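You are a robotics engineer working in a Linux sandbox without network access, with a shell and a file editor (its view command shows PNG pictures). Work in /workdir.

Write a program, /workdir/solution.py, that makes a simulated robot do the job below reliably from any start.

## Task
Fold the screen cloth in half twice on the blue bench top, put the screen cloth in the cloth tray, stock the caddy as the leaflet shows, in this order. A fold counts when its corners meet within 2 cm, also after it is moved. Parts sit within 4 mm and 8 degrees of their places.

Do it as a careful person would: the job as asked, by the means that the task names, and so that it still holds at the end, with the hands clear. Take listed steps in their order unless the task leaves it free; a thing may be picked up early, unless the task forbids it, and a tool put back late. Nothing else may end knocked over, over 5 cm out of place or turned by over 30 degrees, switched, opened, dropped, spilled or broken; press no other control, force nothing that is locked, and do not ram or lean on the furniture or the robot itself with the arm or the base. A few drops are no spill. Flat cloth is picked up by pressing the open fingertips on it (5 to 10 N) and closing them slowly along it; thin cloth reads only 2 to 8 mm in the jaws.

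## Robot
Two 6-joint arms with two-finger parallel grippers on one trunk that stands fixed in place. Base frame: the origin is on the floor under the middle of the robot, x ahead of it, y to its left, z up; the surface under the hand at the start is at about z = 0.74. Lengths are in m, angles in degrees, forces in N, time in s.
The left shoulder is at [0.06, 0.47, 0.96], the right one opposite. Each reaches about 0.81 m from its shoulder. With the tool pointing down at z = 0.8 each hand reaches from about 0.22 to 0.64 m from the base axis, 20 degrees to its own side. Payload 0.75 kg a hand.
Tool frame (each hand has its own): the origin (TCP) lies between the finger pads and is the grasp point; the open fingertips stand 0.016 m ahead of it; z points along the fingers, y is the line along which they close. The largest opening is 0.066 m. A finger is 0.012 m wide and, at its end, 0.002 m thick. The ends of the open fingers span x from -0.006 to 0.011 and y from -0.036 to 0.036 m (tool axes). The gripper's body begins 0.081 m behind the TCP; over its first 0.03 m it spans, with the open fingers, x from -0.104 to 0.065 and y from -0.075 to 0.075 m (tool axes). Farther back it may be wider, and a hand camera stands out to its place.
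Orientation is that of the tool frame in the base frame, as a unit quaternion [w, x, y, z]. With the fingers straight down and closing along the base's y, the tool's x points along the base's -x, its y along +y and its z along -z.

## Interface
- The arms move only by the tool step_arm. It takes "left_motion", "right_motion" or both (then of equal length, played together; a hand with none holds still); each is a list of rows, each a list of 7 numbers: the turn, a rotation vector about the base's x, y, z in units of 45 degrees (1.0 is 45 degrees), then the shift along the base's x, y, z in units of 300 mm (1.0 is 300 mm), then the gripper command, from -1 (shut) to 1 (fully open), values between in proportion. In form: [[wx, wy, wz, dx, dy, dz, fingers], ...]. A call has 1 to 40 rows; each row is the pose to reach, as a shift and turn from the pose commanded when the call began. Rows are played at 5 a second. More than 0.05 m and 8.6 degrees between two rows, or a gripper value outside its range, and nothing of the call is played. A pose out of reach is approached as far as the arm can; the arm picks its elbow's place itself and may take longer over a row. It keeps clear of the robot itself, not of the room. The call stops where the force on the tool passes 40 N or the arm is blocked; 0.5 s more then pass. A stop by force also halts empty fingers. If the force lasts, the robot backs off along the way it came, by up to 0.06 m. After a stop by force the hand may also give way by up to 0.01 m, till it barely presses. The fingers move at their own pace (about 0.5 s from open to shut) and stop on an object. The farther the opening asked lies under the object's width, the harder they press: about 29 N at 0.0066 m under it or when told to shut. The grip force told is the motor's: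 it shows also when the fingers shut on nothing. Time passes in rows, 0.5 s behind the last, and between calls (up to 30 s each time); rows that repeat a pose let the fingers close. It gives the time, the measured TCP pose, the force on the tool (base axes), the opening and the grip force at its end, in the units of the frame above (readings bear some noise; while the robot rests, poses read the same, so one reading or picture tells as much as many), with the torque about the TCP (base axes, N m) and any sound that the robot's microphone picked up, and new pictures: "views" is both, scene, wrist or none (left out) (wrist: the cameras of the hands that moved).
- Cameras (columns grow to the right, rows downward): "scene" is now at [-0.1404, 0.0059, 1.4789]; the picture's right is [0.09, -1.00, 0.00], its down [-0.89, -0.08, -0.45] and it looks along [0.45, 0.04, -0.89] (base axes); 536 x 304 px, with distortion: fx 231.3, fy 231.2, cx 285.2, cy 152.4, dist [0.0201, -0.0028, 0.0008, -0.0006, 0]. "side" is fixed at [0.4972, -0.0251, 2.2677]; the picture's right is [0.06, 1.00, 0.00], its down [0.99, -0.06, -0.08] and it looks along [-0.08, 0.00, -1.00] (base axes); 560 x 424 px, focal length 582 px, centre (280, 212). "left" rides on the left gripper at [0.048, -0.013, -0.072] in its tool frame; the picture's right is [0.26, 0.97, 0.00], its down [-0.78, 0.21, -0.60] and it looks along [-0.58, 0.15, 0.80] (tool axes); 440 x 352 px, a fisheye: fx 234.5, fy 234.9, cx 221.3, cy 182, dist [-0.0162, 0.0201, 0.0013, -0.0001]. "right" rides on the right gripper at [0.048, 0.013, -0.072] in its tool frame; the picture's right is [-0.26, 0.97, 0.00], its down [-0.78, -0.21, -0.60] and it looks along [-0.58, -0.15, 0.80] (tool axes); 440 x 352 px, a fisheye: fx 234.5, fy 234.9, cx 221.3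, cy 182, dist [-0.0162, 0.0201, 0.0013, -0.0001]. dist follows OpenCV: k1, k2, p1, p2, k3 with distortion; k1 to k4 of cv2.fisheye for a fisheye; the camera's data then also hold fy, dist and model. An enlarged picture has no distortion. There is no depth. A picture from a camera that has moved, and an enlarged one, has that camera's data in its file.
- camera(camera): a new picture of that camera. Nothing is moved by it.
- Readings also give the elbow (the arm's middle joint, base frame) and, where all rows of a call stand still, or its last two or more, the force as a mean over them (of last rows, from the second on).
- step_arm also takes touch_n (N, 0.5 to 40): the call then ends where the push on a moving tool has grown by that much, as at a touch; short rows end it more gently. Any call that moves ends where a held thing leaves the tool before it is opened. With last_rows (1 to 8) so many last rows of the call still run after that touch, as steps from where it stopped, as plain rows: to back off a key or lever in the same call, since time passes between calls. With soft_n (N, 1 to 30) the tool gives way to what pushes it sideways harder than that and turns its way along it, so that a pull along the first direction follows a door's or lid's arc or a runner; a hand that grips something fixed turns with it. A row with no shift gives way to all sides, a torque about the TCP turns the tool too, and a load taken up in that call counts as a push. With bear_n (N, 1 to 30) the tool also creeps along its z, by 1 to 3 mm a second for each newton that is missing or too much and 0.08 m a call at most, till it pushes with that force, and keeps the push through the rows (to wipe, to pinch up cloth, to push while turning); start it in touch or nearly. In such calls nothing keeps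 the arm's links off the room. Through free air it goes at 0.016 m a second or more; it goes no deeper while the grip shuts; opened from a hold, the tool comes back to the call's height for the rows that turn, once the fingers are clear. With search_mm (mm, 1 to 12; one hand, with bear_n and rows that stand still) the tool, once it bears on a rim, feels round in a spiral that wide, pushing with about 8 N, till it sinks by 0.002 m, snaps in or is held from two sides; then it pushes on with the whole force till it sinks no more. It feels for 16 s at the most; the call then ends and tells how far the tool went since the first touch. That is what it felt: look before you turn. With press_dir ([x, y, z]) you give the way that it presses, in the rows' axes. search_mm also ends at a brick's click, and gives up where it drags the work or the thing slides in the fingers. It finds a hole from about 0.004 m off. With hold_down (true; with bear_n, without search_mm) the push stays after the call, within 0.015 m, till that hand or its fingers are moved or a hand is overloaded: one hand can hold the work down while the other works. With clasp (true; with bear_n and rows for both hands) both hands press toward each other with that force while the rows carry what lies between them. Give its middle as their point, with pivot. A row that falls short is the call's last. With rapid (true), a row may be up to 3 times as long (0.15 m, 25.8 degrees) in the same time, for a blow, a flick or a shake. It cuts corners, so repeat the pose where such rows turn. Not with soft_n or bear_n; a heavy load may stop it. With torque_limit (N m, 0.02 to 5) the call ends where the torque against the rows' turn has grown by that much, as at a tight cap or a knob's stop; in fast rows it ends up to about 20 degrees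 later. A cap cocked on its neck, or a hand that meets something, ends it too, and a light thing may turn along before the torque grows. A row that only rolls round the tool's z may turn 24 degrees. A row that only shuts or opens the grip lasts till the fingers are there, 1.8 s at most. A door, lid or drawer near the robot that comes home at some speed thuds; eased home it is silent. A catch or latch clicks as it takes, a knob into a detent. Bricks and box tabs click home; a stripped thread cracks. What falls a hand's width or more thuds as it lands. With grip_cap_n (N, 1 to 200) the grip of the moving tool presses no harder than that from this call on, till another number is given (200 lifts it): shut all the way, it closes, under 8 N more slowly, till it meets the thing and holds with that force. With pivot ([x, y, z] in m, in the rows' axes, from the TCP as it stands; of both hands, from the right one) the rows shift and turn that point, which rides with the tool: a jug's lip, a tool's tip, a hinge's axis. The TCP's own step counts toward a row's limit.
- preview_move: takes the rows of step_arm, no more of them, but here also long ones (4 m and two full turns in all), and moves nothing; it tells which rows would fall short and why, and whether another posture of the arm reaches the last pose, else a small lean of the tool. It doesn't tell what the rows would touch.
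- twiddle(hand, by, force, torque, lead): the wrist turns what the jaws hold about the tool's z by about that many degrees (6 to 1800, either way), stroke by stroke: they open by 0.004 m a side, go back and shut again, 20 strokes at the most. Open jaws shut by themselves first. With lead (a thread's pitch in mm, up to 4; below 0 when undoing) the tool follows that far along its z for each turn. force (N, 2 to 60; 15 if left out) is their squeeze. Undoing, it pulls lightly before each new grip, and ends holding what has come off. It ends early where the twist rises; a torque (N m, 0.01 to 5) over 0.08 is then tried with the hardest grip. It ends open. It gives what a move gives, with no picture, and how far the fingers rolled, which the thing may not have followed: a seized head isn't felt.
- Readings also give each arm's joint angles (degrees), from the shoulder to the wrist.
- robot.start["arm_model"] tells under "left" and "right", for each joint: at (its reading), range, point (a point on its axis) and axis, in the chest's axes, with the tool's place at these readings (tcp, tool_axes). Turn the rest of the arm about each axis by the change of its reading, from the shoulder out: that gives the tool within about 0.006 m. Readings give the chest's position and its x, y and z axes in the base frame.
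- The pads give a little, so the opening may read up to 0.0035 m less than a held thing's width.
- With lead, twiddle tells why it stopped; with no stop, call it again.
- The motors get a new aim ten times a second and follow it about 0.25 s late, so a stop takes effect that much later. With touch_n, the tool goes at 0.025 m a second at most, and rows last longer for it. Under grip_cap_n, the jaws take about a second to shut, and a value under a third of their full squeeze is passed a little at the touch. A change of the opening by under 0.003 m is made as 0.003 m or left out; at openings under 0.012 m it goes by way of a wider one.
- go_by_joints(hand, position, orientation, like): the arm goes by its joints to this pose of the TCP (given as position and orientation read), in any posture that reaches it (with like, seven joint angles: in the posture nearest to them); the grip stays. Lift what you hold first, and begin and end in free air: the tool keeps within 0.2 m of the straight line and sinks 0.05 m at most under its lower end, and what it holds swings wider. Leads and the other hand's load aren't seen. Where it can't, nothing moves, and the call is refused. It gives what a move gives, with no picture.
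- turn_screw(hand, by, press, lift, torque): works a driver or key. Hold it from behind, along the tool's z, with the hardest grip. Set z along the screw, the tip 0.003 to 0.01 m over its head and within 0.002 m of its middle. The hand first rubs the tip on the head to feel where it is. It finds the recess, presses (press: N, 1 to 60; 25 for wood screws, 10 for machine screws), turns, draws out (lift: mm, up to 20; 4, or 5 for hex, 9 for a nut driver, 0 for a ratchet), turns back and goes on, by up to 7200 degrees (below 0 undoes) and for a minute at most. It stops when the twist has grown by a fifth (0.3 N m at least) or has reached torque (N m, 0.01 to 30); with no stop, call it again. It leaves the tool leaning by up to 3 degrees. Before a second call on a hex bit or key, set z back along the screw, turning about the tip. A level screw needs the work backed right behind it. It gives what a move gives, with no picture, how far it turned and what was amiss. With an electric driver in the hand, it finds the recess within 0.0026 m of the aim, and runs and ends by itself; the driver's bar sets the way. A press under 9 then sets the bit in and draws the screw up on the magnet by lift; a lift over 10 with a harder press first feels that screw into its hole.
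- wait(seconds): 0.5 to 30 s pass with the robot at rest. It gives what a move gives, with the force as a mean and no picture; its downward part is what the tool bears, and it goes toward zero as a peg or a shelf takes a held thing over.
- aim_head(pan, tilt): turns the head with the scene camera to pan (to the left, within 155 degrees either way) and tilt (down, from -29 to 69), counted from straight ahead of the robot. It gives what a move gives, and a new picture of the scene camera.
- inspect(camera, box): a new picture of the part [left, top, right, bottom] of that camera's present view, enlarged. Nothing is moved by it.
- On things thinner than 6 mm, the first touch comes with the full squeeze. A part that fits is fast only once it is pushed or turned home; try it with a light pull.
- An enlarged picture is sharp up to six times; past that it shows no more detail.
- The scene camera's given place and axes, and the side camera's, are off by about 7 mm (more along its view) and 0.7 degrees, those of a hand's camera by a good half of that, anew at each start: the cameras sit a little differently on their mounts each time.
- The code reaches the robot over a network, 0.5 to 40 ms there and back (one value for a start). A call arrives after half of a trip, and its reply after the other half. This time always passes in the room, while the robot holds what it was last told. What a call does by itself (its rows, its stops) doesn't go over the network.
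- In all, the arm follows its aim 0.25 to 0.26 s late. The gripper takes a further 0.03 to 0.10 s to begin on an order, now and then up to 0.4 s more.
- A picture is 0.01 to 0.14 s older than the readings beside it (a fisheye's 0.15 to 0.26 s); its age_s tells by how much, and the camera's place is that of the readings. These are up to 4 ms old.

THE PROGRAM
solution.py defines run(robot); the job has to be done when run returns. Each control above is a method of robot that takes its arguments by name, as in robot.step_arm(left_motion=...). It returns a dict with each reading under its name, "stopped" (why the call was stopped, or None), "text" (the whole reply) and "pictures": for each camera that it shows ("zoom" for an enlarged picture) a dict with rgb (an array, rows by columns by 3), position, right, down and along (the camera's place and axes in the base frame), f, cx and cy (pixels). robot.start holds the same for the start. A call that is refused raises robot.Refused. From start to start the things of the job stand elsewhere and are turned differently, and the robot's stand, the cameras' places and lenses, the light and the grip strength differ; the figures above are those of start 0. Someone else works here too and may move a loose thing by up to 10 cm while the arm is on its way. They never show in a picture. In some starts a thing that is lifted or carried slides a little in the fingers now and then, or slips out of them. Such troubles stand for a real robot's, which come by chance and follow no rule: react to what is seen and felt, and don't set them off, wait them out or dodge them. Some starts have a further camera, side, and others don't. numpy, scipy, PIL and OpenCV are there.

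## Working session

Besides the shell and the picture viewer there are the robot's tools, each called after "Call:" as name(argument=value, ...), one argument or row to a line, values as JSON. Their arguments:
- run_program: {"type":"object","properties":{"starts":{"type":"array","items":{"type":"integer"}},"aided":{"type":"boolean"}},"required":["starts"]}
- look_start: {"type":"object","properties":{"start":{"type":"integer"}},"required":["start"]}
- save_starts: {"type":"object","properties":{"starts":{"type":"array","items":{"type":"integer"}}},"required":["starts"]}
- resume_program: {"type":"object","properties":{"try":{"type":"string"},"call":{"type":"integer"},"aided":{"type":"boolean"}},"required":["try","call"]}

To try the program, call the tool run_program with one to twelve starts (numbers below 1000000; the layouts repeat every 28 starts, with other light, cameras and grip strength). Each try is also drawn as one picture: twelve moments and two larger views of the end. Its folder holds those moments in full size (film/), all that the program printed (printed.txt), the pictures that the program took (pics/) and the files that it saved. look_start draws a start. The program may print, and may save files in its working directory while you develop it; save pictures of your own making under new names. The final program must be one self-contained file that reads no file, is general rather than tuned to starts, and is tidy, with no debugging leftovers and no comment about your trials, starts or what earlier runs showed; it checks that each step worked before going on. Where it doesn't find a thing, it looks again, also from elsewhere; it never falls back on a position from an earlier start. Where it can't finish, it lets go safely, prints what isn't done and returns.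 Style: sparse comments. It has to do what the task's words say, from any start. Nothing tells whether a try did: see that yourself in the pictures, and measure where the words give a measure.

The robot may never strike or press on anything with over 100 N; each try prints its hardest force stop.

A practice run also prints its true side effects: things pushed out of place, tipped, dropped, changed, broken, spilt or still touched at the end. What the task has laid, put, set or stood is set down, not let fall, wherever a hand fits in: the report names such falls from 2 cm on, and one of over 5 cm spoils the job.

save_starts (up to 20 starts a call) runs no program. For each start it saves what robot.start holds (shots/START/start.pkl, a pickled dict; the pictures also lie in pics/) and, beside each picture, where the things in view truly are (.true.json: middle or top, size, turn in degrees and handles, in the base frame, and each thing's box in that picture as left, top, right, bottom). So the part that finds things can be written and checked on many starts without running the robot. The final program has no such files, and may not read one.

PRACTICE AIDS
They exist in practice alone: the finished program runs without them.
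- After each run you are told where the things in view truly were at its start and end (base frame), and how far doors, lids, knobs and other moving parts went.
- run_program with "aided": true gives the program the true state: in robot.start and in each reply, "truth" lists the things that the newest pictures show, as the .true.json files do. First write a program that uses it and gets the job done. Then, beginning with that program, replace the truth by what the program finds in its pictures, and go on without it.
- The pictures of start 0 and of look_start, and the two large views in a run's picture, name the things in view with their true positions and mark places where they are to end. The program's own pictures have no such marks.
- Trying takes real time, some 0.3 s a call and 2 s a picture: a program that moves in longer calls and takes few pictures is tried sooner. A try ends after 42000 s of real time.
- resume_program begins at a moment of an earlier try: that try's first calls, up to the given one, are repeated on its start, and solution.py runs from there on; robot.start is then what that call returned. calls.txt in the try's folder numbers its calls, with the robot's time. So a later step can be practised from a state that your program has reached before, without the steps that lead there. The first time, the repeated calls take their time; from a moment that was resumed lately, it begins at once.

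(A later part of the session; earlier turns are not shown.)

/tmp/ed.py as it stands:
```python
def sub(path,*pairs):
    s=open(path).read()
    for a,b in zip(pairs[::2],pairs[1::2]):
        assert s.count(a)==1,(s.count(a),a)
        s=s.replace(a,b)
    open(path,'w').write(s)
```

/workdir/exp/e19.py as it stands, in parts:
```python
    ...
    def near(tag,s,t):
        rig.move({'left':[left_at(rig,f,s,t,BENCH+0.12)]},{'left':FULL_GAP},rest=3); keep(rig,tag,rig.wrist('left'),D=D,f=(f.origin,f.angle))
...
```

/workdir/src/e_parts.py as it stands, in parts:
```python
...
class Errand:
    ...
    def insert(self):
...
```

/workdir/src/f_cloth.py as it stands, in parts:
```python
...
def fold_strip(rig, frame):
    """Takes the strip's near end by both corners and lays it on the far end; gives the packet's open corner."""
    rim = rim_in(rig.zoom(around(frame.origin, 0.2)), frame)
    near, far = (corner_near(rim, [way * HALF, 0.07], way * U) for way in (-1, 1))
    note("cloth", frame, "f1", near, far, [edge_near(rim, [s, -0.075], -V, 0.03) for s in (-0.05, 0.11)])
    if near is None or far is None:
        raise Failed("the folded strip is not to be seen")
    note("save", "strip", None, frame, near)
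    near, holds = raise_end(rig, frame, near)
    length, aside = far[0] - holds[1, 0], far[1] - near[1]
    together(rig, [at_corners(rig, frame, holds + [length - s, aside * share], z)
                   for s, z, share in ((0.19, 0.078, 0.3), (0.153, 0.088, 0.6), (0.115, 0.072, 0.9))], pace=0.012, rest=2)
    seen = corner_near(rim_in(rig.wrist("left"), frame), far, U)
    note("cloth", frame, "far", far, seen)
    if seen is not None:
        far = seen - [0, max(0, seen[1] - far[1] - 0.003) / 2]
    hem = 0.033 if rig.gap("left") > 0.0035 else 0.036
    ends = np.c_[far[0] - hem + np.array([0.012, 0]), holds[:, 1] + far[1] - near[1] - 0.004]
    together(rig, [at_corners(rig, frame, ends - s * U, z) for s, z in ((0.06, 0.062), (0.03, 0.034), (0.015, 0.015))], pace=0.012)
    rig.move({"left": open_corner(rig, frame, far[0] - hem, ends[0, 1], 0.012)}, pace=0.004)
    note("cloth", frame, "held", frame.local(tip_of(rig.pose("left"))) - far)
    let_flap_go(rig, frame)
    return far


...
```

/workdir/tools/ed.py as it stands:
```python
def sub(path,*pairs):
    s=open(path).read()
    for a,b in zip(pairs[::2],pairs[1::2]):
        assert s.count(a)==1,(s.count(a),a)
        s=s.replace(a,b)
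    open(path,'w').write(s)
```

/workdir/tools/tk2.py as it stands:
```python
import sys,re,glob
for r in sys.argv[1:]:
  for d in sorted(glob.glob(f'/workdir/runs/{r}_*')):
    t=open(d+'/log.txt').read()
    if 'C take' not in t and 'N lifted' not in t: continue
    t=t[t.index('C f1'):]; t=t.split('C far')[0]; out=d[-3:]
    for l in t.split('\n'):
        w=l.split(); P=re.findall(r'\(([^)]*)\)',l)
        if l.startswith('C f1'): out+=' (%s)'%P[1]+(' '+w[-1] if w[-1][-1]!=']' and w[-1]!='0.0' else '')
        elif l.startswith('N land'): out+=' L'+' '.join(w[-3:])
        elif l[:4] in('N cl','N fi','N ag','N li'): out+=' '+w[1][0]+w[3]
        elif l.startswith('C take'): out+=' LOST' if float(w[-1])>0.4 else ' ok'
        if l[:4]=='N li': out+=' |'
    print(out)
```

```bash
cd /workdir && python3 - <<'E'
import sys; sys.path.insert(0,'tools')
from ed import sub
sub('src/f_cloth.py', "holds[:, 1] + far[1] - near[1] - 0.004]", "holds[:, 1] + far[1] - near[1] - 0.001]")
E
cat tools/mk.sh; cat tools/se.sh; cat exp/e51.py; cat src/g_run.py; bash tools/se.sh 278
```

```text
#!/bin/sh
cd /workdir; cat src/[a-g]_*.py exp/dbg.py exp/h1.py "$@" > solution.py; python3 tools/lint.py
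#!/bin/sh
cd /workdir; for r in "$@"; do for d in runs/${r}_*; do echo ${d##*start} "B" $(grep -E "^C seen" $d/log.txt | head -1 | sed 's/C seen #[0-9]* //; s/ top.*\]//') "-> T" $(grep -E "^C seen" $d/log.txt | tail -1 | sed 's/C seen #[0-9]* //; s/ top.*\]//') "D"$(grep -c "^C drawn" $d/log.txt) $(grep FAILED $d/log.txt | grep -v " end$"); done; done
_dc=do_cloth
def do_cloth(rig,bench,undone):
    try: _dc(rig,bench,undone)
    except Failed as e: note("FAILED",e)
    undone[:]=['x']; raise Failed('end')


def let_go(rig):
    """Lowers what the hands still hold till it rests, opens them and takes them away."""
    for hand in HANDS:
        if rig.arms[hand].order < 0.005 < 5 * rig.gap(hand):
            pose = rig.pose(hand)
            rig.move({hand: raised(pose, min(0, BENCH + 0.03 - pose[2]))}, pace=0.005, touch_n=8)
    rig.grip({hand: max(0.03, min(FULL_GAP, rig.gap(hand) + 0.01)) for hand in HANDS}, rows=3, rest=1, grip_cap_n=200)
    for hand in HANDS:
        pose = rig.pose(hand)
        rig.move({hand: [raised(pose, max(0, BENCH + 0.21 - pose[2])), PARK[hand]]})


def do_cloth(rig, bench, undone):
    line, span, frame = take_cloth(rig, bench)
    lay_strip(rig, line, span, frame)
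    corner = fold_strip(rig, frame)
    note("cloth", frame, "f2")
    flatten(rig, frame, 0.0, corner - [0.007, 0.004], 0.018)
    corner, overhang = even_up(rig, frame, 0.0, corner)
    note("save", "packet", bench, frame, corner, overhang)
    undone.pop(0)
    frame = put_in_tray(rig, bench, Frame(frame.xy(*corner - 0.074), frame.angle))
    note("save", "tray", bench, frame)
    even_up(rig, frame, TRAY_FLOOR, np.array([0.074, 0.068]), 0.6 * overhang)
    park(rig, "left")
    undone.pop(0)


def run(robot):
    rig = Rig(robot)
    bench = Bench(rig)
    undone = ["folding the cloth", "putting it in the tray"] + ["stocking the " + part.name for part in PARTS]
    try:
        park(rig, *HANDS)
        for hand, side in (("right", -1), ("left", 1)):
            calibrate(rig, hand, side)
        bench.see_tray()
        bench.survey()
        park(rig, "right")
        do_cloth(rig, bench, undone)
        bench.survey()
        for part in PARTS:
            Errand(bench, part).persist(Errand.insert)
            undone.pop(0)
        park(rig, "right")
    except (Failed, robot.Refused) as trouble:
        note("FAILED", trouble)
        print(f"Stopped: {trouble}. Not done: {', '.join(undone)}.")
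        let_go(rig)
430 B (3 9 1) (10 2 15) (1 -7 17) max 23 4.0 12.7 -> T (4 4 2) (9 0 11) (3 -2 11) max 14 2.4 9.8 D1
463 B (1 11 1) (14 9 9) (6 5 12) max 18 9.0 2.7 -> T (1 10 1) (8 9 9) (-8 10 13) max 18 5.4 10.2 D0
474 B (4 5 2) (8 -1 16) (3 -7 20) max 22 2.0 9.3 -> T (2 4 2) (6 -6 12) (-4 -7 16) max 19 1.2 10.7 D0
477 B (3 7 1) (12 2 13) (1 -6 16) max 20 8.0 10.7 -> T (3 5 2) (10 -1 13) (-3 1 15) max 16 4.8 8.6 D0
480 B (-0 10 0) (6 4 13) (2 0 16) max 19 4.8 7.1 -> T (1 8 1) (4 3 12) (-8 3 15) max 17 2.9 9.7 D0
484 B (1 11 0) (12 2 12) (6 -3 15) max 21 7.0 10.1 -> T (2 8 1) (7 -1 13) (1 -2 16) max 18 4.2 8.3 D0
498 B (2 8 2) (8 -0 3) (-0 -2 15) max 17 5.0 8.0 -> T (4 3 2) (8 -2 3) (1 -0 16) max 16 3.0 5.4 D1
504 B (5 4 2) (12 -3 13) (6 -8 18) max 21 5.3 10.6 -> T (3 3 2) (6 -8 11) (1 -9 15) max 18 3.2 9.3 D0
506 B (3 10 1) (21 -7 11) (-13 -6 22) max 36 14.0 11.2 -> T (-10 13 0) (18 8 2) (5 6 2) max 29 8.4 9.5 D0
511 B (2 8 1) (9 3 12) (2 1 15) max 16 5.0 7.0 -> T (4 5 1) (6 1 12) (-8 3 16) max 19 3.0 11.2 D0
513 B (5 7 1) (17 3 0) (12 -4 7) max 17 9.3 6.8 -> T (2 6 2) (16 4 0) (4 7 7) max 16 5.6 7.1 D0
519 B (3 6 2) (13 2 8) (7 -3 15) max 17 5.3 4.9 -> T (3 3 2) (7 -4 8) (1 -7 15) max 17 3.2 8.8 D0
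```

```bash
cd /workdir && sh tools/mk.sh exp/e51.py
```

```text
(no output)
```

Call:
run_program(
  starts=[521,522,523,524,525,526,527,528,530,531,532,533],
  aided=true,
)

```text
start 521: the program ran to its end; ended at 237 s after 158 calls; force stops 0; side effects: none; picture: runs/279_start521/film.png
truly, at the start (base frame, m): screen cloth middle [0.397, 0.068, 0.741], its own corners [[0.251, 0.221, 0.741], [0.243, -0.077, 0.741], [0.542, -0.08, 0.742], [0.548, 0.209, 0.741]], 100% lying open; blue bench top top [0.535, 0.025, 0.74], turned -90.0 degrees; cloth tray inside top [0.385, 0.36, 0.744], turned -90.0 degrees; cleaning caddy middle [0.518, -0.411, 0.754], turned -89.0 degrees; solvent bottle middle [0.387, -0.519, 0.793], turned 156.0 degrees; screen spray middle [0.293, -0.296, 0.794], turned 68.0 degrees; finger cot tube middle [0.39, -0.396, 0.775], turned -9.0 degrees; air blower middle [0.233, -0.199, 0.794], turned 111.0 degrees; swab tube middle [0.442, -0.143, 0.783], turned 63.0 degrees; lens brush middle [0.293, -0.406, 0.78], turned -78.0 degrees; inspection torch middle [0.352, -0.225, 0.782], turned -46.0 degrees; sticker tub middle [0.233, -0.339, 0.769], turned -1.0 degrees; cloth tray middle [0.385, 0.36, 0.752], turned -90.0 degrees; leaflet middle [0.758, -0.189, 0.873], turned -93.0 degrees
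truly, at the end (base frame, m): screen cloth middle [0.382, 0.366, 0.748], its own corners [[0.457, 0.301, 0.746], [0.457, 0.3, 0.755], [0.458, 0.309, 0.757], [0.45, 0.301, 0.745]], 26% lying open; blue bench top top [0.535, 0.025, 0.74], turned -90.0 degrees; cloth tray inside top [0.385, 0.36, 0.744], turned -90.0 degrees; cleaning caddy middle [0.518, -0.411, 0.754], turned -89.0 degrees; solvent bottle middle [0.387, -0.519, 0.793], turned 156.0 degrees; screen spray middle [0.293, -0.296, 0.794], turned 68.0 degrees; finger cot tube middle [0.39, -0.396, 0.775], turned -9.0 degrees; air blower middle [0.233, -0.199, 0.794], turned 111.0 degrees; swab tube middle [0.442, -0.143, 0.783], turned 63.0 degrees; lens brush middle [0.293, -0.406, 0.78], turned -78.0 degrees; inspection torch middle [0.352, -0.225, 0.782], turned -46.0 degrees; sticker tub middle [0.233, -0.339, 0.769], turned -1.0 degrees; cloth tray middle [0.385, 0.36, 0.752], turned -90.0 degrees; red lead middle [0.342, -0.915, 0.742]; red power plug middle [0.49, -0.88, 0.745], turned -90.0 degrees
Stopped: end. Not done: x.

start 522: the program ran to its end; ended at 277 s after 179 calls; force stops 0; side effects: none; picture: runs/279_start522/film.png
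truly, at the start (base frame, m): screen cloth middle [0.49, 0.107, 0.741], its own corners [[0.336, 0.251, 0.741], [0.345, -0.047, 0.741], [0.644, -0.032, 0.742], [0.632, 0.256, 0.741]], 100% lying open; blue bench top top [0.585, 0.075, 0.74], turned -90.0 degrees; cloth tray inside top [0.435, 0.41, 0.744], turned -90.0 degrees; cleaning caddy middle [0.569, -0.259, 0.754], turned -99.0 degrees; solvent bottle middle [0.334, -0.463, 0.793], turned -127.0 degrees; screen spray middle [0.4, -0.434, 0.794], turned -120.0 degrees; finger cot tube middle [0.354, -0.286, 0.775], turned -148.0 degrees; air blower middle [0.296, -0.357, 0.794], turned 49.0 degrees; swab tube middle [0.342, -0.114, 0.783], turned -29.0 degrees; lens brush middle [0.455, -0.205, 0.78], turned 36.0 degrees; inspection torch middle [0.454, -0.121, 0.782], turned -91.0 degrees; sticker tub middle [0.39, -0.174, 0.769], turned -39.0 degrees; cloth tray middle [0.435, 0.41, 0.752], turned -90.0 degrees; leaflet middle [0.784, -0.171, 0.873], turned -87.0 degrees
truly, at the end (base frame, m): screen cloth middle [0.432, 0.428, 0.748], its own corners [[0.499, 0.354, 0.747], [0.493, 0.351, 0.755], [0.491, 0.357, 0.759], [0.496, 0.356, 0.745]], 26% lying open; blue bench top top [0.585, 0.075, 0.74], turned -90.0 degrees; cloth tray inside top [0.435, 0.41, 0.744], turned -90.0 degrees; cleaning caddy middle [0.569, -0.259, 0.754], turned -99.0 degrees; solvent bottle middle [0.334, -0.463, 0.793], turned -127.0 degrees; screen spray middle [0.4, -0.434, 0.794], turned -120.0 degrees; finger cot tube middle [0.354, -0.286, 0.775], turned -148.0 degrees; air blower middle [0.296, -0.357, 0.794], turned 49.0 degrees; swab tube middle [0.342, -0.114, 0.783], turned -29.0 degrees; lens brush middle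 [0.455, -0.205, 0.78], turned 36.0 degrees; inspection torch middle [0.304, -0.203, 0.782], turned -85.0 degrees; sticker tub middle [0.39, -0.174, 0.769], turned -39.0 degrees; cloth tray middle [0.435, 0.41, 0.752], turned -90.0 degrees; red lead middle [0.392, -0.865, 0.742]; red power plug middle [0.54, -0.83, 0.745], turned -90.0 degrees
Stopped: end. Not done: x.

start 523: the program ran to its end; ended at 313 s after 232 calls; force stops 0; side effects: none; picture: runs/279_start523/film.png
truly, at the start (base frame, m): screen cloth middle [0.407, 0.12, 0.741], its own corners [[0.243, 0.253, 0.741], [0.273, -0.043, 0.741], [0.57, -0.008, 0.742], [0.539, 0.279, 0.741]], 100% lying open; blue bench top top [0.585, 0.075, 0.74], turned -90.0 degrees; cloth tray inside top [0.435, 0.41, 0.744], turned -90.0 degrees; cleaning caddy middle [0.554, -0.308, 0.754], turned -65.0 degrees; solvent bottle middle [0.398, -0.307, 0.793], turned 50.0 degrees; screen spray middle [0.264, -0.337, 0.794], turned -171.0 degrees; finger cot tube middle [0.329, -0.388, 0.775], turned 166.0 degrees; air blower middle [0.293, -0.264, 0.794], turned 148.0 degrees; swab tube middle [0.291, -0.1, 0.783], turned -156.0 degrees; lens brush middle [0.447, -0.135, 0.78], turned -152.0 degrees; inspection torch middle [0.368, -0.442, 0.782], turned 43.0 degrees; sticker tub middle [0.385, -0.114, 0.769], turned -142.0 degrees; leaflet middle [0.774, -0.225, 0.873], turned -90.0 degrees
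truly, at the end (base frame, m): screen cloth middle [0.447, 0.422, 0.75], its own corners [[0.511, 0.366, 0.746], [0.505, 0.382, 0.748], [0.52, 0.343, 0.747], [0.508, 0.37, 0.745]], 27% lying open; blue bench top top [0.585, 0.075, 0.74], turned -90.0 degrees; cloth tray inside top [0.435, 0.41, 0.744], turned -90.0 degrees; cleaning caddy middle [0.554, -0.308, 0.754], turned -65.0 degrees; solvent bottle middle [0.398, -0.307, 0.793], turned 50.0 degrees; screen spray middle [0.264, -0.337, 0.794], turned -171.0 degrees; finger cot tube middle [0.329, -0.388, 0.775], turned 166.0 degrees; air blower middle [0.293, -0.264, 0.794], turned 148.0 degrees; swab tube middle [0.291, -0.1, 0.783], turned -156.0 degrees; lens brush middle [0.447, -0.135, 0.78], turned -152.0 degrees; inspection torch middle [0.368, -0.442, 0.782], turned 43.0 degrees; sticker tub middle [0.385, -0.114, 0.769], turned -142.0 degrees; cloth tray middle [0.435, 0.41, 0.752], turned -90.0 degrees; red lead middle [0.392, -0.865, 0.742]; red power plug middle [0.54, -0.83, 0.745], turned -90.0 degrees
Stopped: end. Not done: x.

start 524: the program ran to its end; ended at 236 s after 154 calls; force stops 0; side effects: none; picture: runs/279_start524/film.png
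truly, at the start (base frame, m): screen cloth middle [0.37, 0.07, 0.741], its own corners [[0.224, 0.223, 0.741], [0.217, -0.075, 0.741], [0.515, -0.077, 0.742], [0.52, 0.211, 0.741]], 100% lying open; blue bench top top [0.535, 0.025, 0.74], turned -90.0 degrees; cloth tray inside top [0.385, 0.36, 0.744], turned -90.0 degrees; cleaning caddy middle [0.467, -0.262, 0.754], turned 93.0 degrees; solvent bottle middle [0.257, -0.424, 0.793], turned 174.0 degrees; screen spray middle [0.313, -0.15, 0.794], turned 85.0 degrees; finger cot tube middle [0.232, -0.357, 0.775], turned 167.0 degrees; air blower middle [0.338, -0.209, 0.794], turned -83.0 degrees; swab tube middle [0.231, -0.295, 0.783], turned 140.0 degrees; lens brush middle [0.286, -0.298, 0.78], turned 160.0 degrees; inspection torch middle [0.346, -0.378, 0.782], turned -127.0 degrees; sticker tub middle [0.342, -0.321, 0.769], turned -13.0 degrees; leaflet middle [0.695, -0.257, 0.873], turned -85.0 degrees
truly, at the end (base frame, m): screen cloth middle [0.388, 0.381, 0.748], its own corners [[0.46, 0.322, 0.746], [0.463, 0.31, 0.753], [0.462, 0.31, 0.761], [0.455, 0.323, 0.745]], 27% lying open; blue bench top top [0.535, 0.025, 0.74], turned -90.0 degrees; cloth tray inside top [0.385, 0.36, 0.744], turned -90.0 degrees; cleaning caddy middle [0.467, -0.262, 0.754], turned 93.0 degrees; solvent bottle middle [0.257, -0.424, 0.793], turned 174.0 degrees; screen spray middle [0.313, -0.15, 0.794], turned 85.0 degrees; finger cot tube middle [0.232, -0.357, 0.775], turned 167.0 degrees; air blower middle [0.338, -0.209, 0.794], turned -83.0 degrees; swab tube middle [0.231, -0.295, 0.783], turned 140.0 degrees; lens brush middle [0.286, -0.298, 0.78], turned 160.0 degrees; inspection torch middle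 [0.346, -0.378, 0.782], turned -127.0 degrees; sticker tub middle [0.342, -0.321, 0.769], turned -13.0 degrees; cloth tray middle [0.385, 0.36, 0.752], turned -90.0 degrees; red lead middle [0.342, -0.915, 0.742]; red power plug middle [0.49, -0.88, 0.745], turned -90.0 degrees
Stopped: end. Not done: x.

start 525: the program ran to its end; ended at 316 s after 195 calls; force stops 0; side effects: none; picture: runs/279_start525/film.png
truly, at the start (base frame, m): screen cloth middle [0.412, 0.213, 0.741], its own corners [[0.248, 0.346, 0.741], [0.278, 0.05, 0.741], [0.575, 0.085, 0.742], [0.543, 0.372, 0.741]], 100% lying open; blue bench top top [0.535, 0.175, 0.74], turned -90.0 degrees; cloth tray inside top [0.385, 0.51, 0.744], turned -90.0 degrees; cleaning caddy middle [0.525, -0.125, 0.754], turned -81.0 degrees; solvent bottle middle [0.397, -0.008, 0.793], turned 28.0 degrees; screen spray middle [0.332, -0.146, 0.794], turned 57.0 degrees; finger cot tube middle [0.352, -0.213, 0.775], turned 65.0 degrees; air blower middle [0.218, -0.168, 0.794], turned -100.0 degrees; swab tube middle [0.284, -0.286, 0.783], turned 72.0 degrees; lens brush middle [0.307, -0.069, 0.78], turned -36.0 degrees; inspection torch middle [0.294, -0.206, 0.782], turned -155.0 degrees; sticker tub middle [0.247, -0.035, 0.769], turned 18.0 degrees; cloth tray middle [0.385, 0.51, 0.752], turned -90.0 degrees; leaflet middle [0.728, -0.11, 0.873], turned -92.0 degrees
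truly, at the end (base frame, m): screen cloth middle [0.383, 0.516, 0.748], its own corners [[0.456, 0.448, 0.746], [0.455, 0.444, 0.756], [0.457, 0.458, 0.76], [0.447, 0.448, 0.745]], 27% lying open; blue bench top top [0.535, 0.175, 0.74], turned -90.0 degrees; cloth tray inside top [0.385, 0.51, 0.744], turned -90.0 degrees; cleaning caddy middle [0.525, -0.125, 0.754], turned -81.0 degrees; solvent bottle middle [0.406, -0.279, 0.793], turned 3.0 degrees; screen spray middle [0.332, -0.146, 0.794], turned 57.0 degrees; finger cot tube middle [0.352, -0.213, 0.775], turned 65.0 degrees; air blower middle [0.218, -0.168, 0.794], turned -100.0 degrees; swab tube middle [0.284, -0.286, 0.783], turned 72.0 degrees; lens brush middle [0.307, -0.069, 0.78], turned -36.0 degrees; inspection torch middle [0.294, -0.206, 0.782], turned -155.0 degrees; sticker tub middle [0.332, -0.352, 0.769], turned 26.0 degrees; cloth tray middle [0.385, 0.51, 0.752], turned -90.0 degrees; red lead middle [0.342, -0.765, 0.742]; red power plug middle [0.49, -0.73, 0.745], turned -90.0 degrees; red usb plug middle [0.488, -0.8, 0.744], turned -90.0 degrees
Stopped: end. Not done: x.

start 526: the program ran to its end; ended at 299 s after 201 calls; force stops 0; side effects: none; picture: runs/279_start526/film.png
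truly, at the start (base frame, m): screen cloth middle [0.412, 0.011, 0.741], its own corners [[0.261, 0.159, 0.741], [0.263, -0.139, 0.741], [0.562, -0.132, 0.742], [0.558, 0.157, 0.741]], 99% lying open; blue bench top top [0.585, -0.025, 0.74], turned -90.0 degrees; cloth tray inside top [0.435, 0.31, 0.744], turned -90.0 degrees; cleaning caddy middle [0.577, -0.285, 0.754], turned -97.0 degrees; solvent bottle middle [0.511, -0.472, 0.793], turned 170.0 degrees; screen spray middle [0.366, -0.189, 0.794], turned -3.0 degrees; finger cot tube middle [0.316, -0.332, 0.775], turned 171.0 degrees; air blower middle [0.382, -0.337, 0.794], turned 148.0 degrees; swab tube middle [0.463, -0.348, 0.783], turned 85.0 degrees; lens brush middle [0.312, -0.475, 0.78], turned 7.0 degrees; inspection torch middle [0.297, -0.263, 0.782], turned -175.0 degrees; sticker tub middle [0.367, -0.267, 0.769], turned 161.0 degrees; cloth tray middle [0.435, 0.31, 0.752], turned -90.0 degrees; leaflet middle [0.811, -0.232, 0.873], turned -87.0 degrees
truly, at the end (base frame, m): screen cloth middle [0.424, 0.336, 0.748], its own corners [[0.493, 0.262, 0.745], [0.481, 0.253, 0.757], [0.486, 0.262, 0.751], [0.482, 0.263, 0.745]], 26% lying open; blue bench top top [0.585, -0.025, 0.74], turned -90.0 degrees; cloth tray inside top [0.435, 0.31, 0.744], turned -90.0 degrees; cleaning caddy middle [0.577, -0.285, 0.754], turned -97.0 degrees; solvent bottle middle [0.511, -0.472, 0.793], turned 170.0 degrees; screen spray middle [0.391, -0.435, 0.794], turned -39.0 degrees; finger cot tube middle [0.316, -0.332, 0.775], turned 171.0 degrees; air blower middle [0.382, -0.337, 0.794], turned 148.0 degrees; swab tube middle [0.463, -0.348, 0.783], turned 85.0 degrees; lens brush middle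 [0.312, -0.475, 0.78], turned 7.0 degrees; inspection torch middle [0.297, -0.263, 0.782], turned -175.0 degrees; sticker tub middle [0.367, -0.267, 0.769], turned 161.0 degrees; cloth tray middle [0.435, 0.31, 0.752], turned -90.0 degrees
Stopped: end. Not done: x.

start 527: the program ran to its end; ended at 306 s after 207 calls; force stops 0; side effects: none; picture: runs/279_start527/film.png
truly, at the start (base frame, m): screen cloth middle [0.463, 0.1, 0.741], its own corners [[0.305, 0.24, 0.741], [0.322, -0.057, 0.741], [0.62, -0.035, 0.742], [0.601, 0.253, 0.741]], 100% lying open; blue bench top top [0.585, 0.075, 0.74], turned -90.0 degrees; cloth tray inside top [0.435, 0.41, 0.744], turned -90.0 degrees; cleaning caddy middle [0.56, -0.219, 0.754], turned 105.0 degrees; solvent bottle middle [0.43, -0.216, 0.793], turned 84.0 degrees; screen spray middle [0.321, -0.357, 0.794], turned -140.0 degrees; finger cot tube middle [0.31, -0.087, 0.775], turned 83.0 degrees; air blower middle [0.494, -0.399, 0.794], turned 152.0 degrees; swab tube middle [0.383, -0.084, 0.783], turned 72.0 degrees; lens brush middle [0.408, -0.307, 0.78], turned 135.0 degrees; inspection torch middle [0.321, -0.161, 0.782], turned -132.0 degrees; sticker tub middle [0.354, -0.228, 0.769], turned 41.0 degrees; cloth tray middle [0.435, 0.41, 0.752], turned -90.0 degrees
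truly, at the end (base frame, m): screen cloth middle [0.43, 0.421, 0.748], its own corners [[0.508, 0.364, 0.746], [0.51, 0.36, 0.756], [0.509, 0.366, 0.759], [0.502, 0.367, 0.745]], 26% lying open; blue bench top top [0.585, 0.075, 0.74], turned -90.0 degrees; cloth tray inside top [0.435, 0.41, 0.744], turned -90.0 degrees; cleaning caddy middle [0.56, -0.219, 0.754], turned 105.0 degrees; solvent bottle middle [0.43, -0.216, 0.793], turned 84.0 degrees; screen spray middle [0.321, -0.357, 0.794], turned -140.0 degrees; finger cot tube middle [0.31, -0.087, 0.775], turned 83.0 degrees; air blower middle [0.494, -0.399, 0.794], turned 152.0 degrees; swab tube middle [0.276, -0.274, 0.783], turned 64.0 degrees; lens brush middle [0.408, -0.307, 0.78], turned 135.0 degrees; inspection torch middle [0.321, -0.161, 0.782], turned -132.0 degrees; sticker tub middle [0.354, -0.228, 0.769], turned 41.0 degrees; cloth tray middle [0.435, 0.41, 0.752], turned -90.0 degrees; red lead middle [0.392, -0.865, 0.742]; red power plug middle [0.54, -0.83, 0.745], turned -90.0 degrees
Stopped: end. Not done: x.

start 528: the program ran to its end; ended at 238 s after 155 calls; force stops 0; side effects: none; picture: runs/279_start528/film.png
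truly, at the start (base frame, m): screen cloth middle [0.418, 0.116, 0.741], its own corners [[0.252, 0.247, 0.741], [0.287, -0.049, 0.741], [0.583, -0.009, 0.742], [0.547, 0.277, 0.741]], 100% lying open; blue bench top top [0.585, 0.075, 0.74], turned -90.0 degrees; cloth tray inside top [0.435, 0.41, 0.744], turned -90.0 degrees; cleaning caddy middle [0.517, -0.223, 0.754], turned -94.0 degrees; solvent bottle middle [0.41, -0.301, 0.793], turned -176.0 degrees; screen spray middle [0.412, -0.143, 0.794], turned -85.0 degrees; finger cot tube middle [0.569, -0.433, 0.775], turned 115.0 degrees; air blower middle [0.313, -0.419, 0.794], turned 12.0 degrees; swab tube middle [0.369, -0.078, 0.783], turned -89.0 degrees; lens brush middle [0.303, -0.341, 0.78], turned 135.0 degrees; inspection torch middle [0.428, -0.394, 0.782], turned -139.0 degrees; sticker tub middle [0.309, -0.232, 0.769], turned 37.0 degrees; leaflet middle [0.778, -0.218, 0.873], turned -95.0 degrees
truly, at the end (base frame, m): screen cloth middle [0.431, 0.418, 0.747], its own corners [[0.504, 0.35, 0.747], [0.501, 0.348, 0.756], [0.502, 0.357, 0.759], [0.501, 0.352, 0.745]], 26% lying open; blue bench top top [0.585, 0.075, 0.74], turned -90.0 degrees; cloth tray inside top [0.435, 0.41, 0.744], turned -90.0 degrees; cleaning caddy middle [0.517, -0.223, 0.754], turned -94.0 degrees; solvent bottle middle [0.41, -0.301, 0.793], turned -176.0 degrees; screen spray middle [0.412, -0.143, 0.794], turned -85.0 degrees; finger cot tube middle [0.569, -0.433, 0.775], turned 115.0 degrees; air blower middle [0.313, -0.419, 0.794], turned 12.0 degrees; swab tube middle [0.369, -0.078, 0.783], turned -89.0 degrees; lens brush middle [0.303, -0.341, 0.78], turned 135.0 degrees; inspection torch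 middle [0.428, -0.394, 0.782], turned -139.0 degrees; sticker tub middle [0.309, -0.232, 0.769], turned 37.0 degrees; cloth tray middle [0.435, 0.41, 0.752], turned -90.0 degrees; red lead middle [0.392, -0.865, 0.742]; red power plug middle [0.54, -0.83, 0.745], turned -90.0 degrees
Stopped: end. Not done: x.

start 530: the program ran to its end; ended at 280 s after 191 calls; force stops 0; side effects: none; picture: runs/279_start530/film.png
truly, at the start (base frame, m): screen cloth middle [0.482, 0.06, 0.741], its own corners [[0.323, 0.198, 0.741], [0.343, -0.098, 0.741], [0.64, -0.073, 0.742], [0.619, 0.214, 0.741]], 100% lying open; blue bench top top [0.635, 0.025, 0.74], turned -90.0 degrees; cloth tray inside top [0.485, 0.36, 0.744], turned -90.0 degrees; cleaning caddy middle [0.604, -0.38, 0.754], turned 75.0 degrees; solvent bottle middle [0.412, -0.305, 0.793], turned 83.0 degrees; screen spray middle [0.472, -0.381, 0.794], turned 127.0 degrees; finger cot tube middle [0.458, -0.194, 0.775], turned 31.0 degrees; air blower middle [0.422, -0.475, 0.794], turned -167.0 degrees; swab tube middle [0.301, -0.421, 0.783], turned -62.0 degrees; lens brush middle [0.645, -0.109, 0.78], turned 153.0 degrees; inspection torch middle [0.476, -0.254, 0.782], turned -149.0 degrees; sticker tub middle [0.372, -0.154, 0.769], turned 71.0 degrees
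truly, at the end (base frame, m): screen cloth middle [0.487, 0.379, 0.749], its own corners [[0.555, 0.332, 0.75], [0.56, 0.31, 0.755], [0.567, 0.323, 0.763], [0.555, 0.318, 0.746]], 26% lying open; blue bench top top [0.635, 0.025, 0.74], turned -90.0 degrees; cloth tray inside top [0.485, 0.36, 0.744], turned -90.0 degrees; cleaning caddy middle [0.604, -0.38, 0.754], turned 75.0 degrees; solvent bottle middle [0.412, -0.305, 0.793], turned 83.0 degrees; screen spray middle [0.472, -0.381, 0.794], turned 127.0 degrees; finger cot tube middle [0.458, -0.194, 0.775], turned 31.0 degrees; air blower middle [0.422, -0.475, 0.794], turned -167.0 degrees; swab tube middle [0.301, -0.421, 0.783], turned -62.0 degrees; lens brush middle [0.645, -0.109, 0.78], turned 153.0 degrees; inspection torch middle [0.476, -0.254, 0.782], turned -149.0 degrees; sticker tub middle [0.372, -0.154, 0.769], turned 71.0 degrees; cloth tray middle [0.485, 0.36, 0.752], turned -90.0 degrees
Stopped: end. Not done: x.

start 531: the program ran to its end; ended at 245 s after 158 calls; force stops 0; side effects: none; picture: runs/279_start531/film.png
truly, at the start (base frame, m): screen cloth middle [0.394, 0.067, 0.741], its own corners [[0.22, 0.186, 0.741], [0.274, -0.107, 0.741], [0.567, -0.047, 0.742], [0.512, 0.236, 0.741]], 100% lying open; blue bench top top [0.535, 0.025, 0.74], turned -90.0 degrees; cloth tray inside top [0.385, 0.36, 0.744], turned -90.0 degrees; cleaning caddy middle [0.486, -0.272, 0.754], turned -84.0 degrees; solvent bottle middle [0.353, -0.367, 0.793], turned -72.0 degrees; screen spray middle [0.224, -0.494, 0.794], turned -83.0 degrees; finger cot tube middle [0.303, -0.444, 0.775], turned 75.0 degrees; air blower middle [0.4, -0.517, 0.794],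 turned 96.0 degrees; swab tube middle [0.355, -0.255, 0.783], turned -151.0 degrees; lens brush middle [0.351, -0.315, 0.78], turned 90.0 degrees; inspection torch middle [0.328, -0.171, 0.782], turned 86.0 degrees; sticker tub middle [0.22, -0.246, 0.769], turned -54.0 degrees; cloth tray middle [0.385, 0.36, 0.752], turned -90.0 degrees; leaflet middle [0.713, -0.184, 0.873], turned -84.0 degrees
truly, at the end (base frame, m): screen cloth middle [0.38, 0.381, 0.748], its own corners [[0.449, 0.31, 0.747], [0.445, 0.305, 0.753], [0.447, 0.315, 0.759], [0.445, 0.313, 0.745]], 26% lying open; blue bench top top [0.535, 0.025, 0.74], turned -90.0 degrees; cloth tray inside top [0.385, 0.36, 0.744], turned -90.0 degrees; cleaning caddy middle [0.486, -0.272, 0.754], turned -84.0 degrees; solvent bottle middle [0.353, -0.367, 0.793], turned -72.0 degrees; screen spray middle [0.224, -0.494, 0.794], turned -83.0 degrees; finger cot tube middle [0.303, -0.444, 0.775], turned 75.0 degrees; air blower middle [0.4, -0.517, 0.794], turned 96.0 degrees; swab tube middle [0.355, -0.255, 0.783], turned -151.0 degrees; lens brush middle [0.351, -0.315, 0.78], turned 90.0 degrees; inspection torch middle [0.328, -0.171, 0.782], turned 86.0 degrees; sticker tub middle [0.22, -0.246, 0.769], turned -54.0 degrees; cloth tray middle [0.385, 0.36, 0.752], turned -90.0 degrees; red lead middle [0.342, -0.915, 0.742]; red power plug middle [0.49, -0.88, 0.745], turned -90.0 degrees
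Stopped: end. Not done: x.

start 532: the program ran to its end; ended at 288 s after 189 calls; force stops 0; side effects: none; picture: runs/279_start532/film.png
truly, at the start (base frame, m): screen cloth middle [0.464, 0.05, 0.741], its own corners [[0.311, 0.196, 0.741], [0.317, -0.102, 0.741], [0.616, -0.091, 0.742], [0.608, 0.198, 0.741]], 100% lying open; blue bench top top [0.585, 0.025, 0.74], turned -90.0 degrees; cloth tray inside top [0.435, 0.36, 0.744], turned -90.0 degrees; cleaning caddy middle [0.556, -0.33, 0.754], turned -74.0 degrees; solvent bottle middle [0.334, -0.441, 0.793], turned -14.0 degrees; screen spray middle [0.368, -0.203, 0.794], turned -9.0 degrees; finger cot tube middle [0.37, -0.274, 0.775], turned 73.0 degrees; air blower middle [0.42, -0.138, 0.794], turned -169.0 degrees; swab tube middle [0.403, -0.399, 0.783], turned 125.0 degrees; lens brush middle [0.353, -0.151, 0.78], turned 36.0 degrees; inspection torch middle [0.256, -0.43, 0.782], turned -157.0 degrees; sticker tub middle [0.292, -0.26, 0.769], turned 70.0 degrees; cloth tray middle [0.435, 0.36, 0.752], turned -90.0 degrees
truly, at the end (base frame, m): screen cloth middle [0.432, 0.376, 0.748], its own corners [[0.502, 0.303, 0.747], [0.501, 0.3, 0.748], [0.502, 0.314, 0.757], [0.498, 0.309, 0.745]], 26% lying open; blue bench top top [0.585, 0.025, 0.74], turned -90.0 degrees; cloth tray inside top [0.435, 0.36, 0.744], turned -90.0 degrees; cleaning caddy middle [0.556, -0.33, 0.754], turned -74.0 degrees; solvent bottle middle [0.334, -0.441, 0.793], turned -14.0 degrees; screen spray middle [0.368, -0.203, 0.794], turned -9.0 degrees; finger cot tube middle [0.37, -0.274, 0.775], turned 73.0 degrees; air blower middle [0.274, -0.173, 0.794], turned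 -157.0 degrees; swab tube middle [0.403, -0.399, 0.783], turned 125.0 degrees; lens brush middle [0.353, -0.151, 0.78], turned 36.0 degrees; inspection torch middle [0.256, -0.43, 0.782], turned -157.0 degrees; sticker tub middle [0.292, -0.26, 0.769], turned 70.0 degrees; cloth tray middle [0.435, 0.36, 0.752], turned -90.0 degrees; red lead middle [0.392, -0.915, 0.742]
Stopped: end. Not done: x.

start 533: the program ran to its end; ended at 237 s after 160 calls; force stops 0; side effects: none; picture: runs/279_start533/film.png
truly, at the start (base frame, m): screen cloth middle [0.454, 0.068, 0.741], its own corners [[0.282, 0.191, 0.741], [0.33, -0.103, 0.741], [0.624, -0.05, 0.742], [0.576, 0.234, 0.741]], 100% lying open; blue bench top top [0.585, 0.025, 0.74], turned -90.0 degrees; cloth tray inside top [0.435, 0.36, 0.744], turned -90.0 degrees; cleaning caddy middle [0.59, -0.249, 0.754], turned -90.0 degrees; solvent bottle middle [0.393, -0.485, 0.793], turned -72.0 degrees; screen spray middle [0.276, -0.143, 0.794], turned -8.0 degrees; finger cot tube middle [0.443, -0.18, 0.775], turned 6.0 degrees; air blower middle [0.414, -0.249, 0.794], turned -133.0 degrees; swab tube middle [0.472, -0.348, 0.783], turned 159.0 degrees; lens brush middle [0.32, -0.318, 0.78], turned 58.0 degrees; inspection torch middle [0.305, -0.407, 0.782], turned 4.0 degrees; sticker tub middle [0.323, -0.252, 0.769], turned -159.0 degrees; cloth tray middle [0.435, 0.36, 0.752], turned -90.0 degrees; leaflet middle [0.777, -0.223, 0.873], turned -90.0 degrees
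truly, at the end (base frame, m): screen cloth middle [0.435, 0.369, 0.748], its own corners [[0.507, 0.3, 0.747], [0.505, 0.297, 0.756], [0.507, 0.31, 0.76], [0.504, 0.302, 0.745]], 26% lying open; blue bench top top [0.585, 0.025, 0.74], turned -90.0 degrees; cloth tray inside top [0.435, 0.36, 0.744], turned -90.0 degrees; cleaning caddy middle [0.59, -0.249, 0.754], turned -90.0 degrees; solvent bottle middle [0.393, -0.485, 0.793], turned -72.0 degrees; screen spray middle [0.276, -0.143, 0.794], turned -8.0 degrees; finger cot tube middle [0.443, -0.18, 0.775], turned 6.0 degrees; air blower middle [0.414, -0.249, 0.794], turned -133.0 degrees; swab tube middle [0.472, -0.348, 0.783], turned 159.0 degrees; lens brush middle [0.32, -0.318, 0.78], turned 58.0 degrees; inspection torch middle [0.305, -0.407, 0.782], turned 4.0 degrees; sticker tub middle [0.323, -0.252, 0.769], turned -159.0 degrees; cloth tray middle [0.435, 0.36, 0.752], turned -90.0 degrees; red lead middle [0.392, -0.915, 0.742]
Stopped: end. Not done: x.
```

```bash
cd /workdir; sh tools/se.sh 279; python3 tools/tk2.py 279; for s in 523 530 524; do echo == $s; grep -E "^(C |near|land|closed|firm|again|lifted|crease|cling|FAILED)" runs/279_start$s/log.txt | cut -c1-200; done
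```

```text
521 B (-2 9 1) (9 8 10) (5 3 13) max 16 8.3 2.7 -> T (0 7 1) (1 7 10) (-8 8 12) max 16 5.0 6.5 D0
522 B (3 5 1) (12 1 7) (8 -6 9) max 14 7.0 3.9 -> T (2 3 2) (5 -3 10) (-1 -5 14) max 15 4.2 5.1 D0
523 B (6 6 1) (16 -3 5) (3 -3 16) max 18 6.3 10.3 -> T (4 3 1) (-12 -3 3) (27 12 2) max 42 3.8 1.9 D2
524 B (6 3 2) (13 6 9) (4 4 20) max 21 5.0 6.5 -> T (1 5 1) (13 8 8) (13 7 16) max 22 3.0 4.3 D0
525 B (-4 12 1) (5 10 10) (-4 8 14) max 17 6.3 5.1 -> T (0 9 1) (4 8 11) (-10 10 15) max 21 3.8 11.6 D0
526 B (-0 13 0) (19 1 9) (8 2 6) max 24 14.0 7.5 -> T (1 11 0) (10 -1 12) (1 4 6) max 19 8.4 2.2 D0
527 B (4 8 2) (10 7 16) (-5 5 19) max 20 2.8 13.4 -> T (3 6 1) (7 8 11) (1 7 14) max 16 1.7 6.9 D1
528 B (1 5 1) (6 0 11) (1 -1 14) max 14 3.3 4.5 -> T (2 3 2) (4 -0 11) (-5 1 14) max 15 2.0 8.4 D0
530 B (-14 17 0) (13 7 8) (3 4 15) max 29 10.8 10.4 -> T (-14 -0 4) (8 5 9) (-5 12 17) max 23 6.5 9.0 D1
531 B (2 6 2) (11 1 9) (2 2 14) max 14 5.0 5.3 -> T (3 4 2) (8 0 8) (-2 2 14) max 14 3.0 7.4 D0
532 B (7 6 2) (13 4 3) (1 1 12) max 15 5.8 6.8 -> T (6 4 2) (9 3 3) (-5 4 12) max 17 3.5 12.1 D0
533 B (0 5 2) (7 3 11) (-2 1 14) max 14 4.0 6.5 -> T (2 3 2) (5 1 11) (-8 3 15) max 17 2.4 10.7 D0
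521 (3 2 2) LNone 4.2 3.2 (-4 -0 12) 12.5 c6.6 l4.2 | ok
522 (3 2 1) LNone 3.2 3.1 (-3 -0 12) 11.4 c6.1 l4.6 | ok
523 (2 2 2) LNone 2.7 2.9 (-5 -0 17) 12.1 c12.1 f10.6 a6.2 l3.1 | ok
524 (5 4 2) LNone 5.9 3.1 (-3 2 12) 12.6 c5.7 l5.6 | ok
525 (2 4 2) LNone 2.0 3.0 (-1 2 8) 13.0 c6.3 l4.6 | ok
526 (3 3 2) LNone 4.5 3.2 (-3 -0 17) 12.4 c12.7 f10.8 a9.2 l10.5 | (-8 2 17) LNone 4.3 2.9 (5 -2 4) 13.2 c5.9 l4.1 | ok
527 (4 8 2) LNone 4.3 3.1 (-4 7 10) 13.0 c7.8 l3.8 | ok
528 (2 3 2) LNone 4.4 2.9 (2 2 6) 13.1 c6.7 l5.0 | ok
530 (2 3 2) LNone 3.3 3.0 (6 7 5) 12.9 c6.7 l4.1 | ok
531 (4 3 2) LNone 4.4 3.3 (-3 -1 14) 12.5 c11.0 f9.1 a7.7 l7.7 | ok
532 (4 10 1) LNone 4.1 3.0 (-5 5 19) 12.5 c12.9 f11.0 a9.1 l10.6 | (4 10 11) LNone 3.9 2.8 (-2 3 29) 12.9 c4.9 l3.0 | ok
533 (2 4 1) LNone 3.9 3.0 (-3 1 11) 12.3 c10.1 f8.0 l4.2 | ok
== 523
C f1 #60 (4 6 1) (2 2 2) c3,c2 (150 55) (-147 67) [-146.5   69.2] [156.6  62.8] [ nan 11.1]
C f1 #72 (3 7 1) (-5 -0 17) c3,c2 (150 55) (-120 65) 12.1
C take #82 (5 7 1) (1 -15 20) c3,c2 (137 64) (-68 63) 3.1 0.0
C far #85 (5 6 1) (-0 -15 21) c3,c2 (137 64) (46 57) [156.6  62.8] [143.8  70.4]
C held #88 (5 6 1) (-29 -20 32) (-29 -5 11) max 53 top 33 c3 (137 64 0) [-35.4 -19.4]
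C f2 #97 (5 6 1) (13 -6 12) (-7 -4 21) max 25 top 23 c3 (137 64 0) 
C tap #106 (5 6 1) (15 -3 6) (2 -4 16) max 18 top 22 c3 (137 64 0) 
C first #110 (5 6 1) (15 -3 6) (2 -4 16) max 18 top 22 c3 (137 64 0) [149.8  73.1] [-12.5 -11.5]
C tap #117 (6 6 1) (16 -3 5) (3 -3 16) max 18 top 22 c3 (136 64 0) 
C seen #121 (6 6 1) (16 -3 5) (3 -3 16) max 18 top 22 c3 (136 64 0) [150.1  73.6] [-12.5 -11.3] 6.3 10.3
C land #135 (6 6 1) (16 -3 5) (3 -3 16) max 18 top 21 c3 (60 65 0) 
C hold #137 (5 6 1) (16 -3 6) (3 -2 16) max 18 top 20 c3 (63 64 0) [-46.1   6.2] 12.8
C down #140 (4 6 1) (10 -1 6) (-7 0 16) max 20 top 36 c3 (72 66 4) 9.9
C first #151 (4 6 1) (10 -1 6) (-6 1 16) max 19 top 26 c3 (68 66 4) [75.5 73.8] [-17.   -7.5]
C tap #158 (4 6 1) (10 -1 6) (-6 0 16) max 19 top 26 c3 (68 66 4) 
C seen #162 (4 6 1) (10 -1 6) (-6 0 16) max 19 top 26 c3 (68 66 4) [75.3 73.8] [-15.5  -8.3] 3.8 13.3
C pinched #169 (4 5 2) (11 -2 6) (-20 -7 30) max 40 top 45 c3 (53 69 4) 2.4
C slid #171 (4 5 2) (11 -2 6) (-20 -7 30) max 40 top 45 c3 (53 69 4) [ -3. -12.]
C slid #174 (4 5 2) (11 -2 6) (-21 -5 29) max 40 top 43 c3 (53 69 4) [ -3. -12.]
C slid #177 (4 5 2) (11 -2 6) (-19 -6 27) max 37 top 41 c3 (53 69 4) [ -3.  -12.1]
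C drawn #184 (4 5 1) (11 -2 6) (-5 2 10) max 17 top 26 c3 (53 69 4) [61.8 76. ] [-13.5  -6.5]
C tap #190 (4 5 1) (10 -2 4) (2 -4 11) max 14 top 26 c3 (61 71 4) 
C seen #194 (4 5 1) (10 -2 4) (2 -4 11) max 14 top 26 c3 (61 71 4) [68.3 77.5] [-13.8 -10.8] 3.8 12.5
C pinched #201 (4 4 1) (-9 -4 9) (-17 -3 37) max 42 top 52 c3 (52 71 4) 3.5
C slid #203 (4 4 1) (-9 -4 9) (-17 -3 37) max 42 top 52 c3 (52 71 4) [ -3. -18.]
C slid #206 (4 4 1) (-20 -2 6) (-29 0 34) max 47 top 49 c3 (52 71 4) [ -3.  -19.5]
C slid #209 (4 4 1) (-22 -1 5) (-31 0 32) max 47 top 47 c3 (52 71 4) [ -3.  -20.1]
C drawn #216 (4 4 1) (-14 -1 3) (3 4 23) max 27 top 41 c3 (53 72 4) [55.3 79.3] [ -9.8 -16.5]
C tap #222 (4 3 1) (-12 -3 3) (27 12 2) max 42 top 28 c3 (54 73 4) 
C seen #226 (4 3 1) (-12 -3 3) (27 12 2) max 42 top 28 c3 (54 73 4) [76.  86.3] [-1.5 -3.5] 3.8 1.9
FAILED #228 end
== 530
C f1 #58 (4 5 2) (2 3 2) c3,c2 (148 59) (-149 67) [-148.1   69.6] [154.1  65.2] [nan 7.3]
C f1 #69 (-14 17 -1) (6 7 5) c3,c2 (145 61) (-137 61) 12.9
C take #77 (-14 17 -1) (-1 -8 5) c3,c2 (145 61) (-71 67) 4.1 0.0
C far #80 (-14 17 -1) (-1 -7 5) c3,c2 (145 61) (38 64) [154.1  65.2] [146.4  76.3]
C held #83 (-14 17 -1) (-33 -1 19) (-34 6 13) max 38 top 35 c3 (145 61 1) [-32.7 -22.3]
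C f2 #92 (-14 17 0) (5 6 15) (-5 2 21) max 27 top 28 c3 (145 61 0) 
C tap #99 (-14 17 0) (11 6 11) (1 4 16) max 30 top 28 c3 (145 61 0) 
C first #103 (-14 17 0) (11 6 11) (1 4 16) max 30 top 28 c3 (145 61 0) [155.6  80.5] [ -9.2 -15.5]
C tap #110 (-14 17 0) (13 7 8) (3 4 15) max 29 top 28 c3 (145 61 0) 
C seen #114 (-14 17 0) (13 7 8) (3 4 15) max 29 top 28 c3 (145 61 0) [157.1  81. ] [ -9.  -15.3] 10.8 10.4
C land #129 (-14 17 0) (13 7 8) (3 4 15) max 29 top 28 c3 (62 54 0) 
C hold #131 (-9 14 1) (17 4 7) (6 2 15) max 29 top 28 c3 (62 54 0) [-50.1   4.8] 13.7
C down #134 (-11 12 2) (9 4 12) (-4 2 16) max 24 top 41 c3 (67 65 4) 11.5
C first #145 (-11 12 2) (8 3 12) (-9 4 16) max 23 top 34 c3 (66 65 4) [73.3 78.3] [-18.8 -10. ]
C tap #151 (-11 13 2) (8 3 12) (-8 5 13) max 24 top 34 c3 (66 65 4) 
C seen #155 (-11 13 2) (8 3 12) (-8 5 13) max 24 top 34 c3 (66 65 4) [73. 79.] [-16.3  -9.5] 6.5 12.6
C pinched #161 (-18 4 9) (-6 -5 9) (-25 11 42) max 50 top 54 c3 (55 64 5) 3.7
C slid #163 (-18 5 9) (-6 -5 9) (-25 11 42) max 50 top 55 c3 (55 64 5) [ -3. -14.]
C slid #166 (-19 1 8) (-8 -9 9) (-28 8 40) max 49 top 53 c3 (54 68 5) [ -3.  -14.4]
C slid #169 (-18 1 7) (-6 -9 8) (-26 8 39) max 48 top 51 c3 (52 69 5) [ -3.  -14.5]
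C drawn #176 (-18 2 9) (3 1 14) (-18 8 29) max 35 top 35 c3 (57 70 5) [58.  72.5] [ 0.3 -2.5]
C tap #181 (-14 -0 4) (8 5 9) (-5 12 17) max 23 top 24 c3 (56 70 5) 
C seen #185 (-14 -0 4) (8 5 9) (-5 12 17) max 23 top 24 c3 (56 70 5) [62.  78.8] [-12.5  -0.8] 6.5 9.0
FAILED #187 end
== 524
C f1 #54 (6 3 2) (5 4 2) c3,c2 (149 62) (-149 66) [-147.7   72.3] [156.7  67.5] [nan 6.8]
C f1 #64 (6 3 2) (-3 2 12) c3,c2 (149 62) (-122 62) 12.6
C take #71 (6 3 2) (-0 5 6) c3,c2 (149 62) (-71 63) 5.6 0.0
C far #74 (5 3 2) (-1 5 6) c3,c2 (149 62) (44 59) [156.7  67.5] [155.   68.3]
C held #77 (5 3 2) (-27 2 15) (-27 -3 9) max 35 top 33 c3 (149 62 0) [-32.6 -19.3]
C f2 #86 (5 3 2) (13 6 10) (-0 2 20) max 20 top 22 c3 (149 62 0) 
C tap #94 (6 3 2) (13 6 10) (2 2 20) max 20 top 22 c3 (149 62 0) 
C first #98 (6 3 2) (13 6 10) (2 2 20) max 20 top 22 c3 (149 62 0) [159.5  69.8] [-9.5 -1.3]
C tap #104 (6 3 2) (13 6 9) (4 4 20) max 21 top 22 c3 (149 62 0) 
C seen #108 (6 3 2) (13 6 9) (4 4 20) max 21 top 22 c3 (149 62 0) [160.   69.8] [-9.  -1.5] 5.0 6.5
C land #122 (6 3 2) (13 6 9) (4 4 20) max 21 top 23 c3 (63 66 0) 
C hold #124 (5 4 2) (14 6 9) (9 5 19) max 22 top 43 c3 (62 68 0) [-38.1   5.8] 5.8
C down #127 (-0 5 1) (13 9 9) (10 7 19) max 23 top 46 c3 (54 69 4) 5.1
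C first #138 (-0 5 2) (13 8 9) (10 6 19) max 22 top 25 c3 (52 69 4) [64.3 76. ] [-5.  -2.3]
C tap #144 (1 5 1) (13 8 8) (13 7 16) max 22 top 25 c3 (52 69 4) 
C seen #148 (1 5 1) (13 8 8) (13 7 16) max 22 top 25 c3 (52 69 4) [64.3 76.8] [-0.5 -1. ] 3.0 4.3
FAILED #150 end
```

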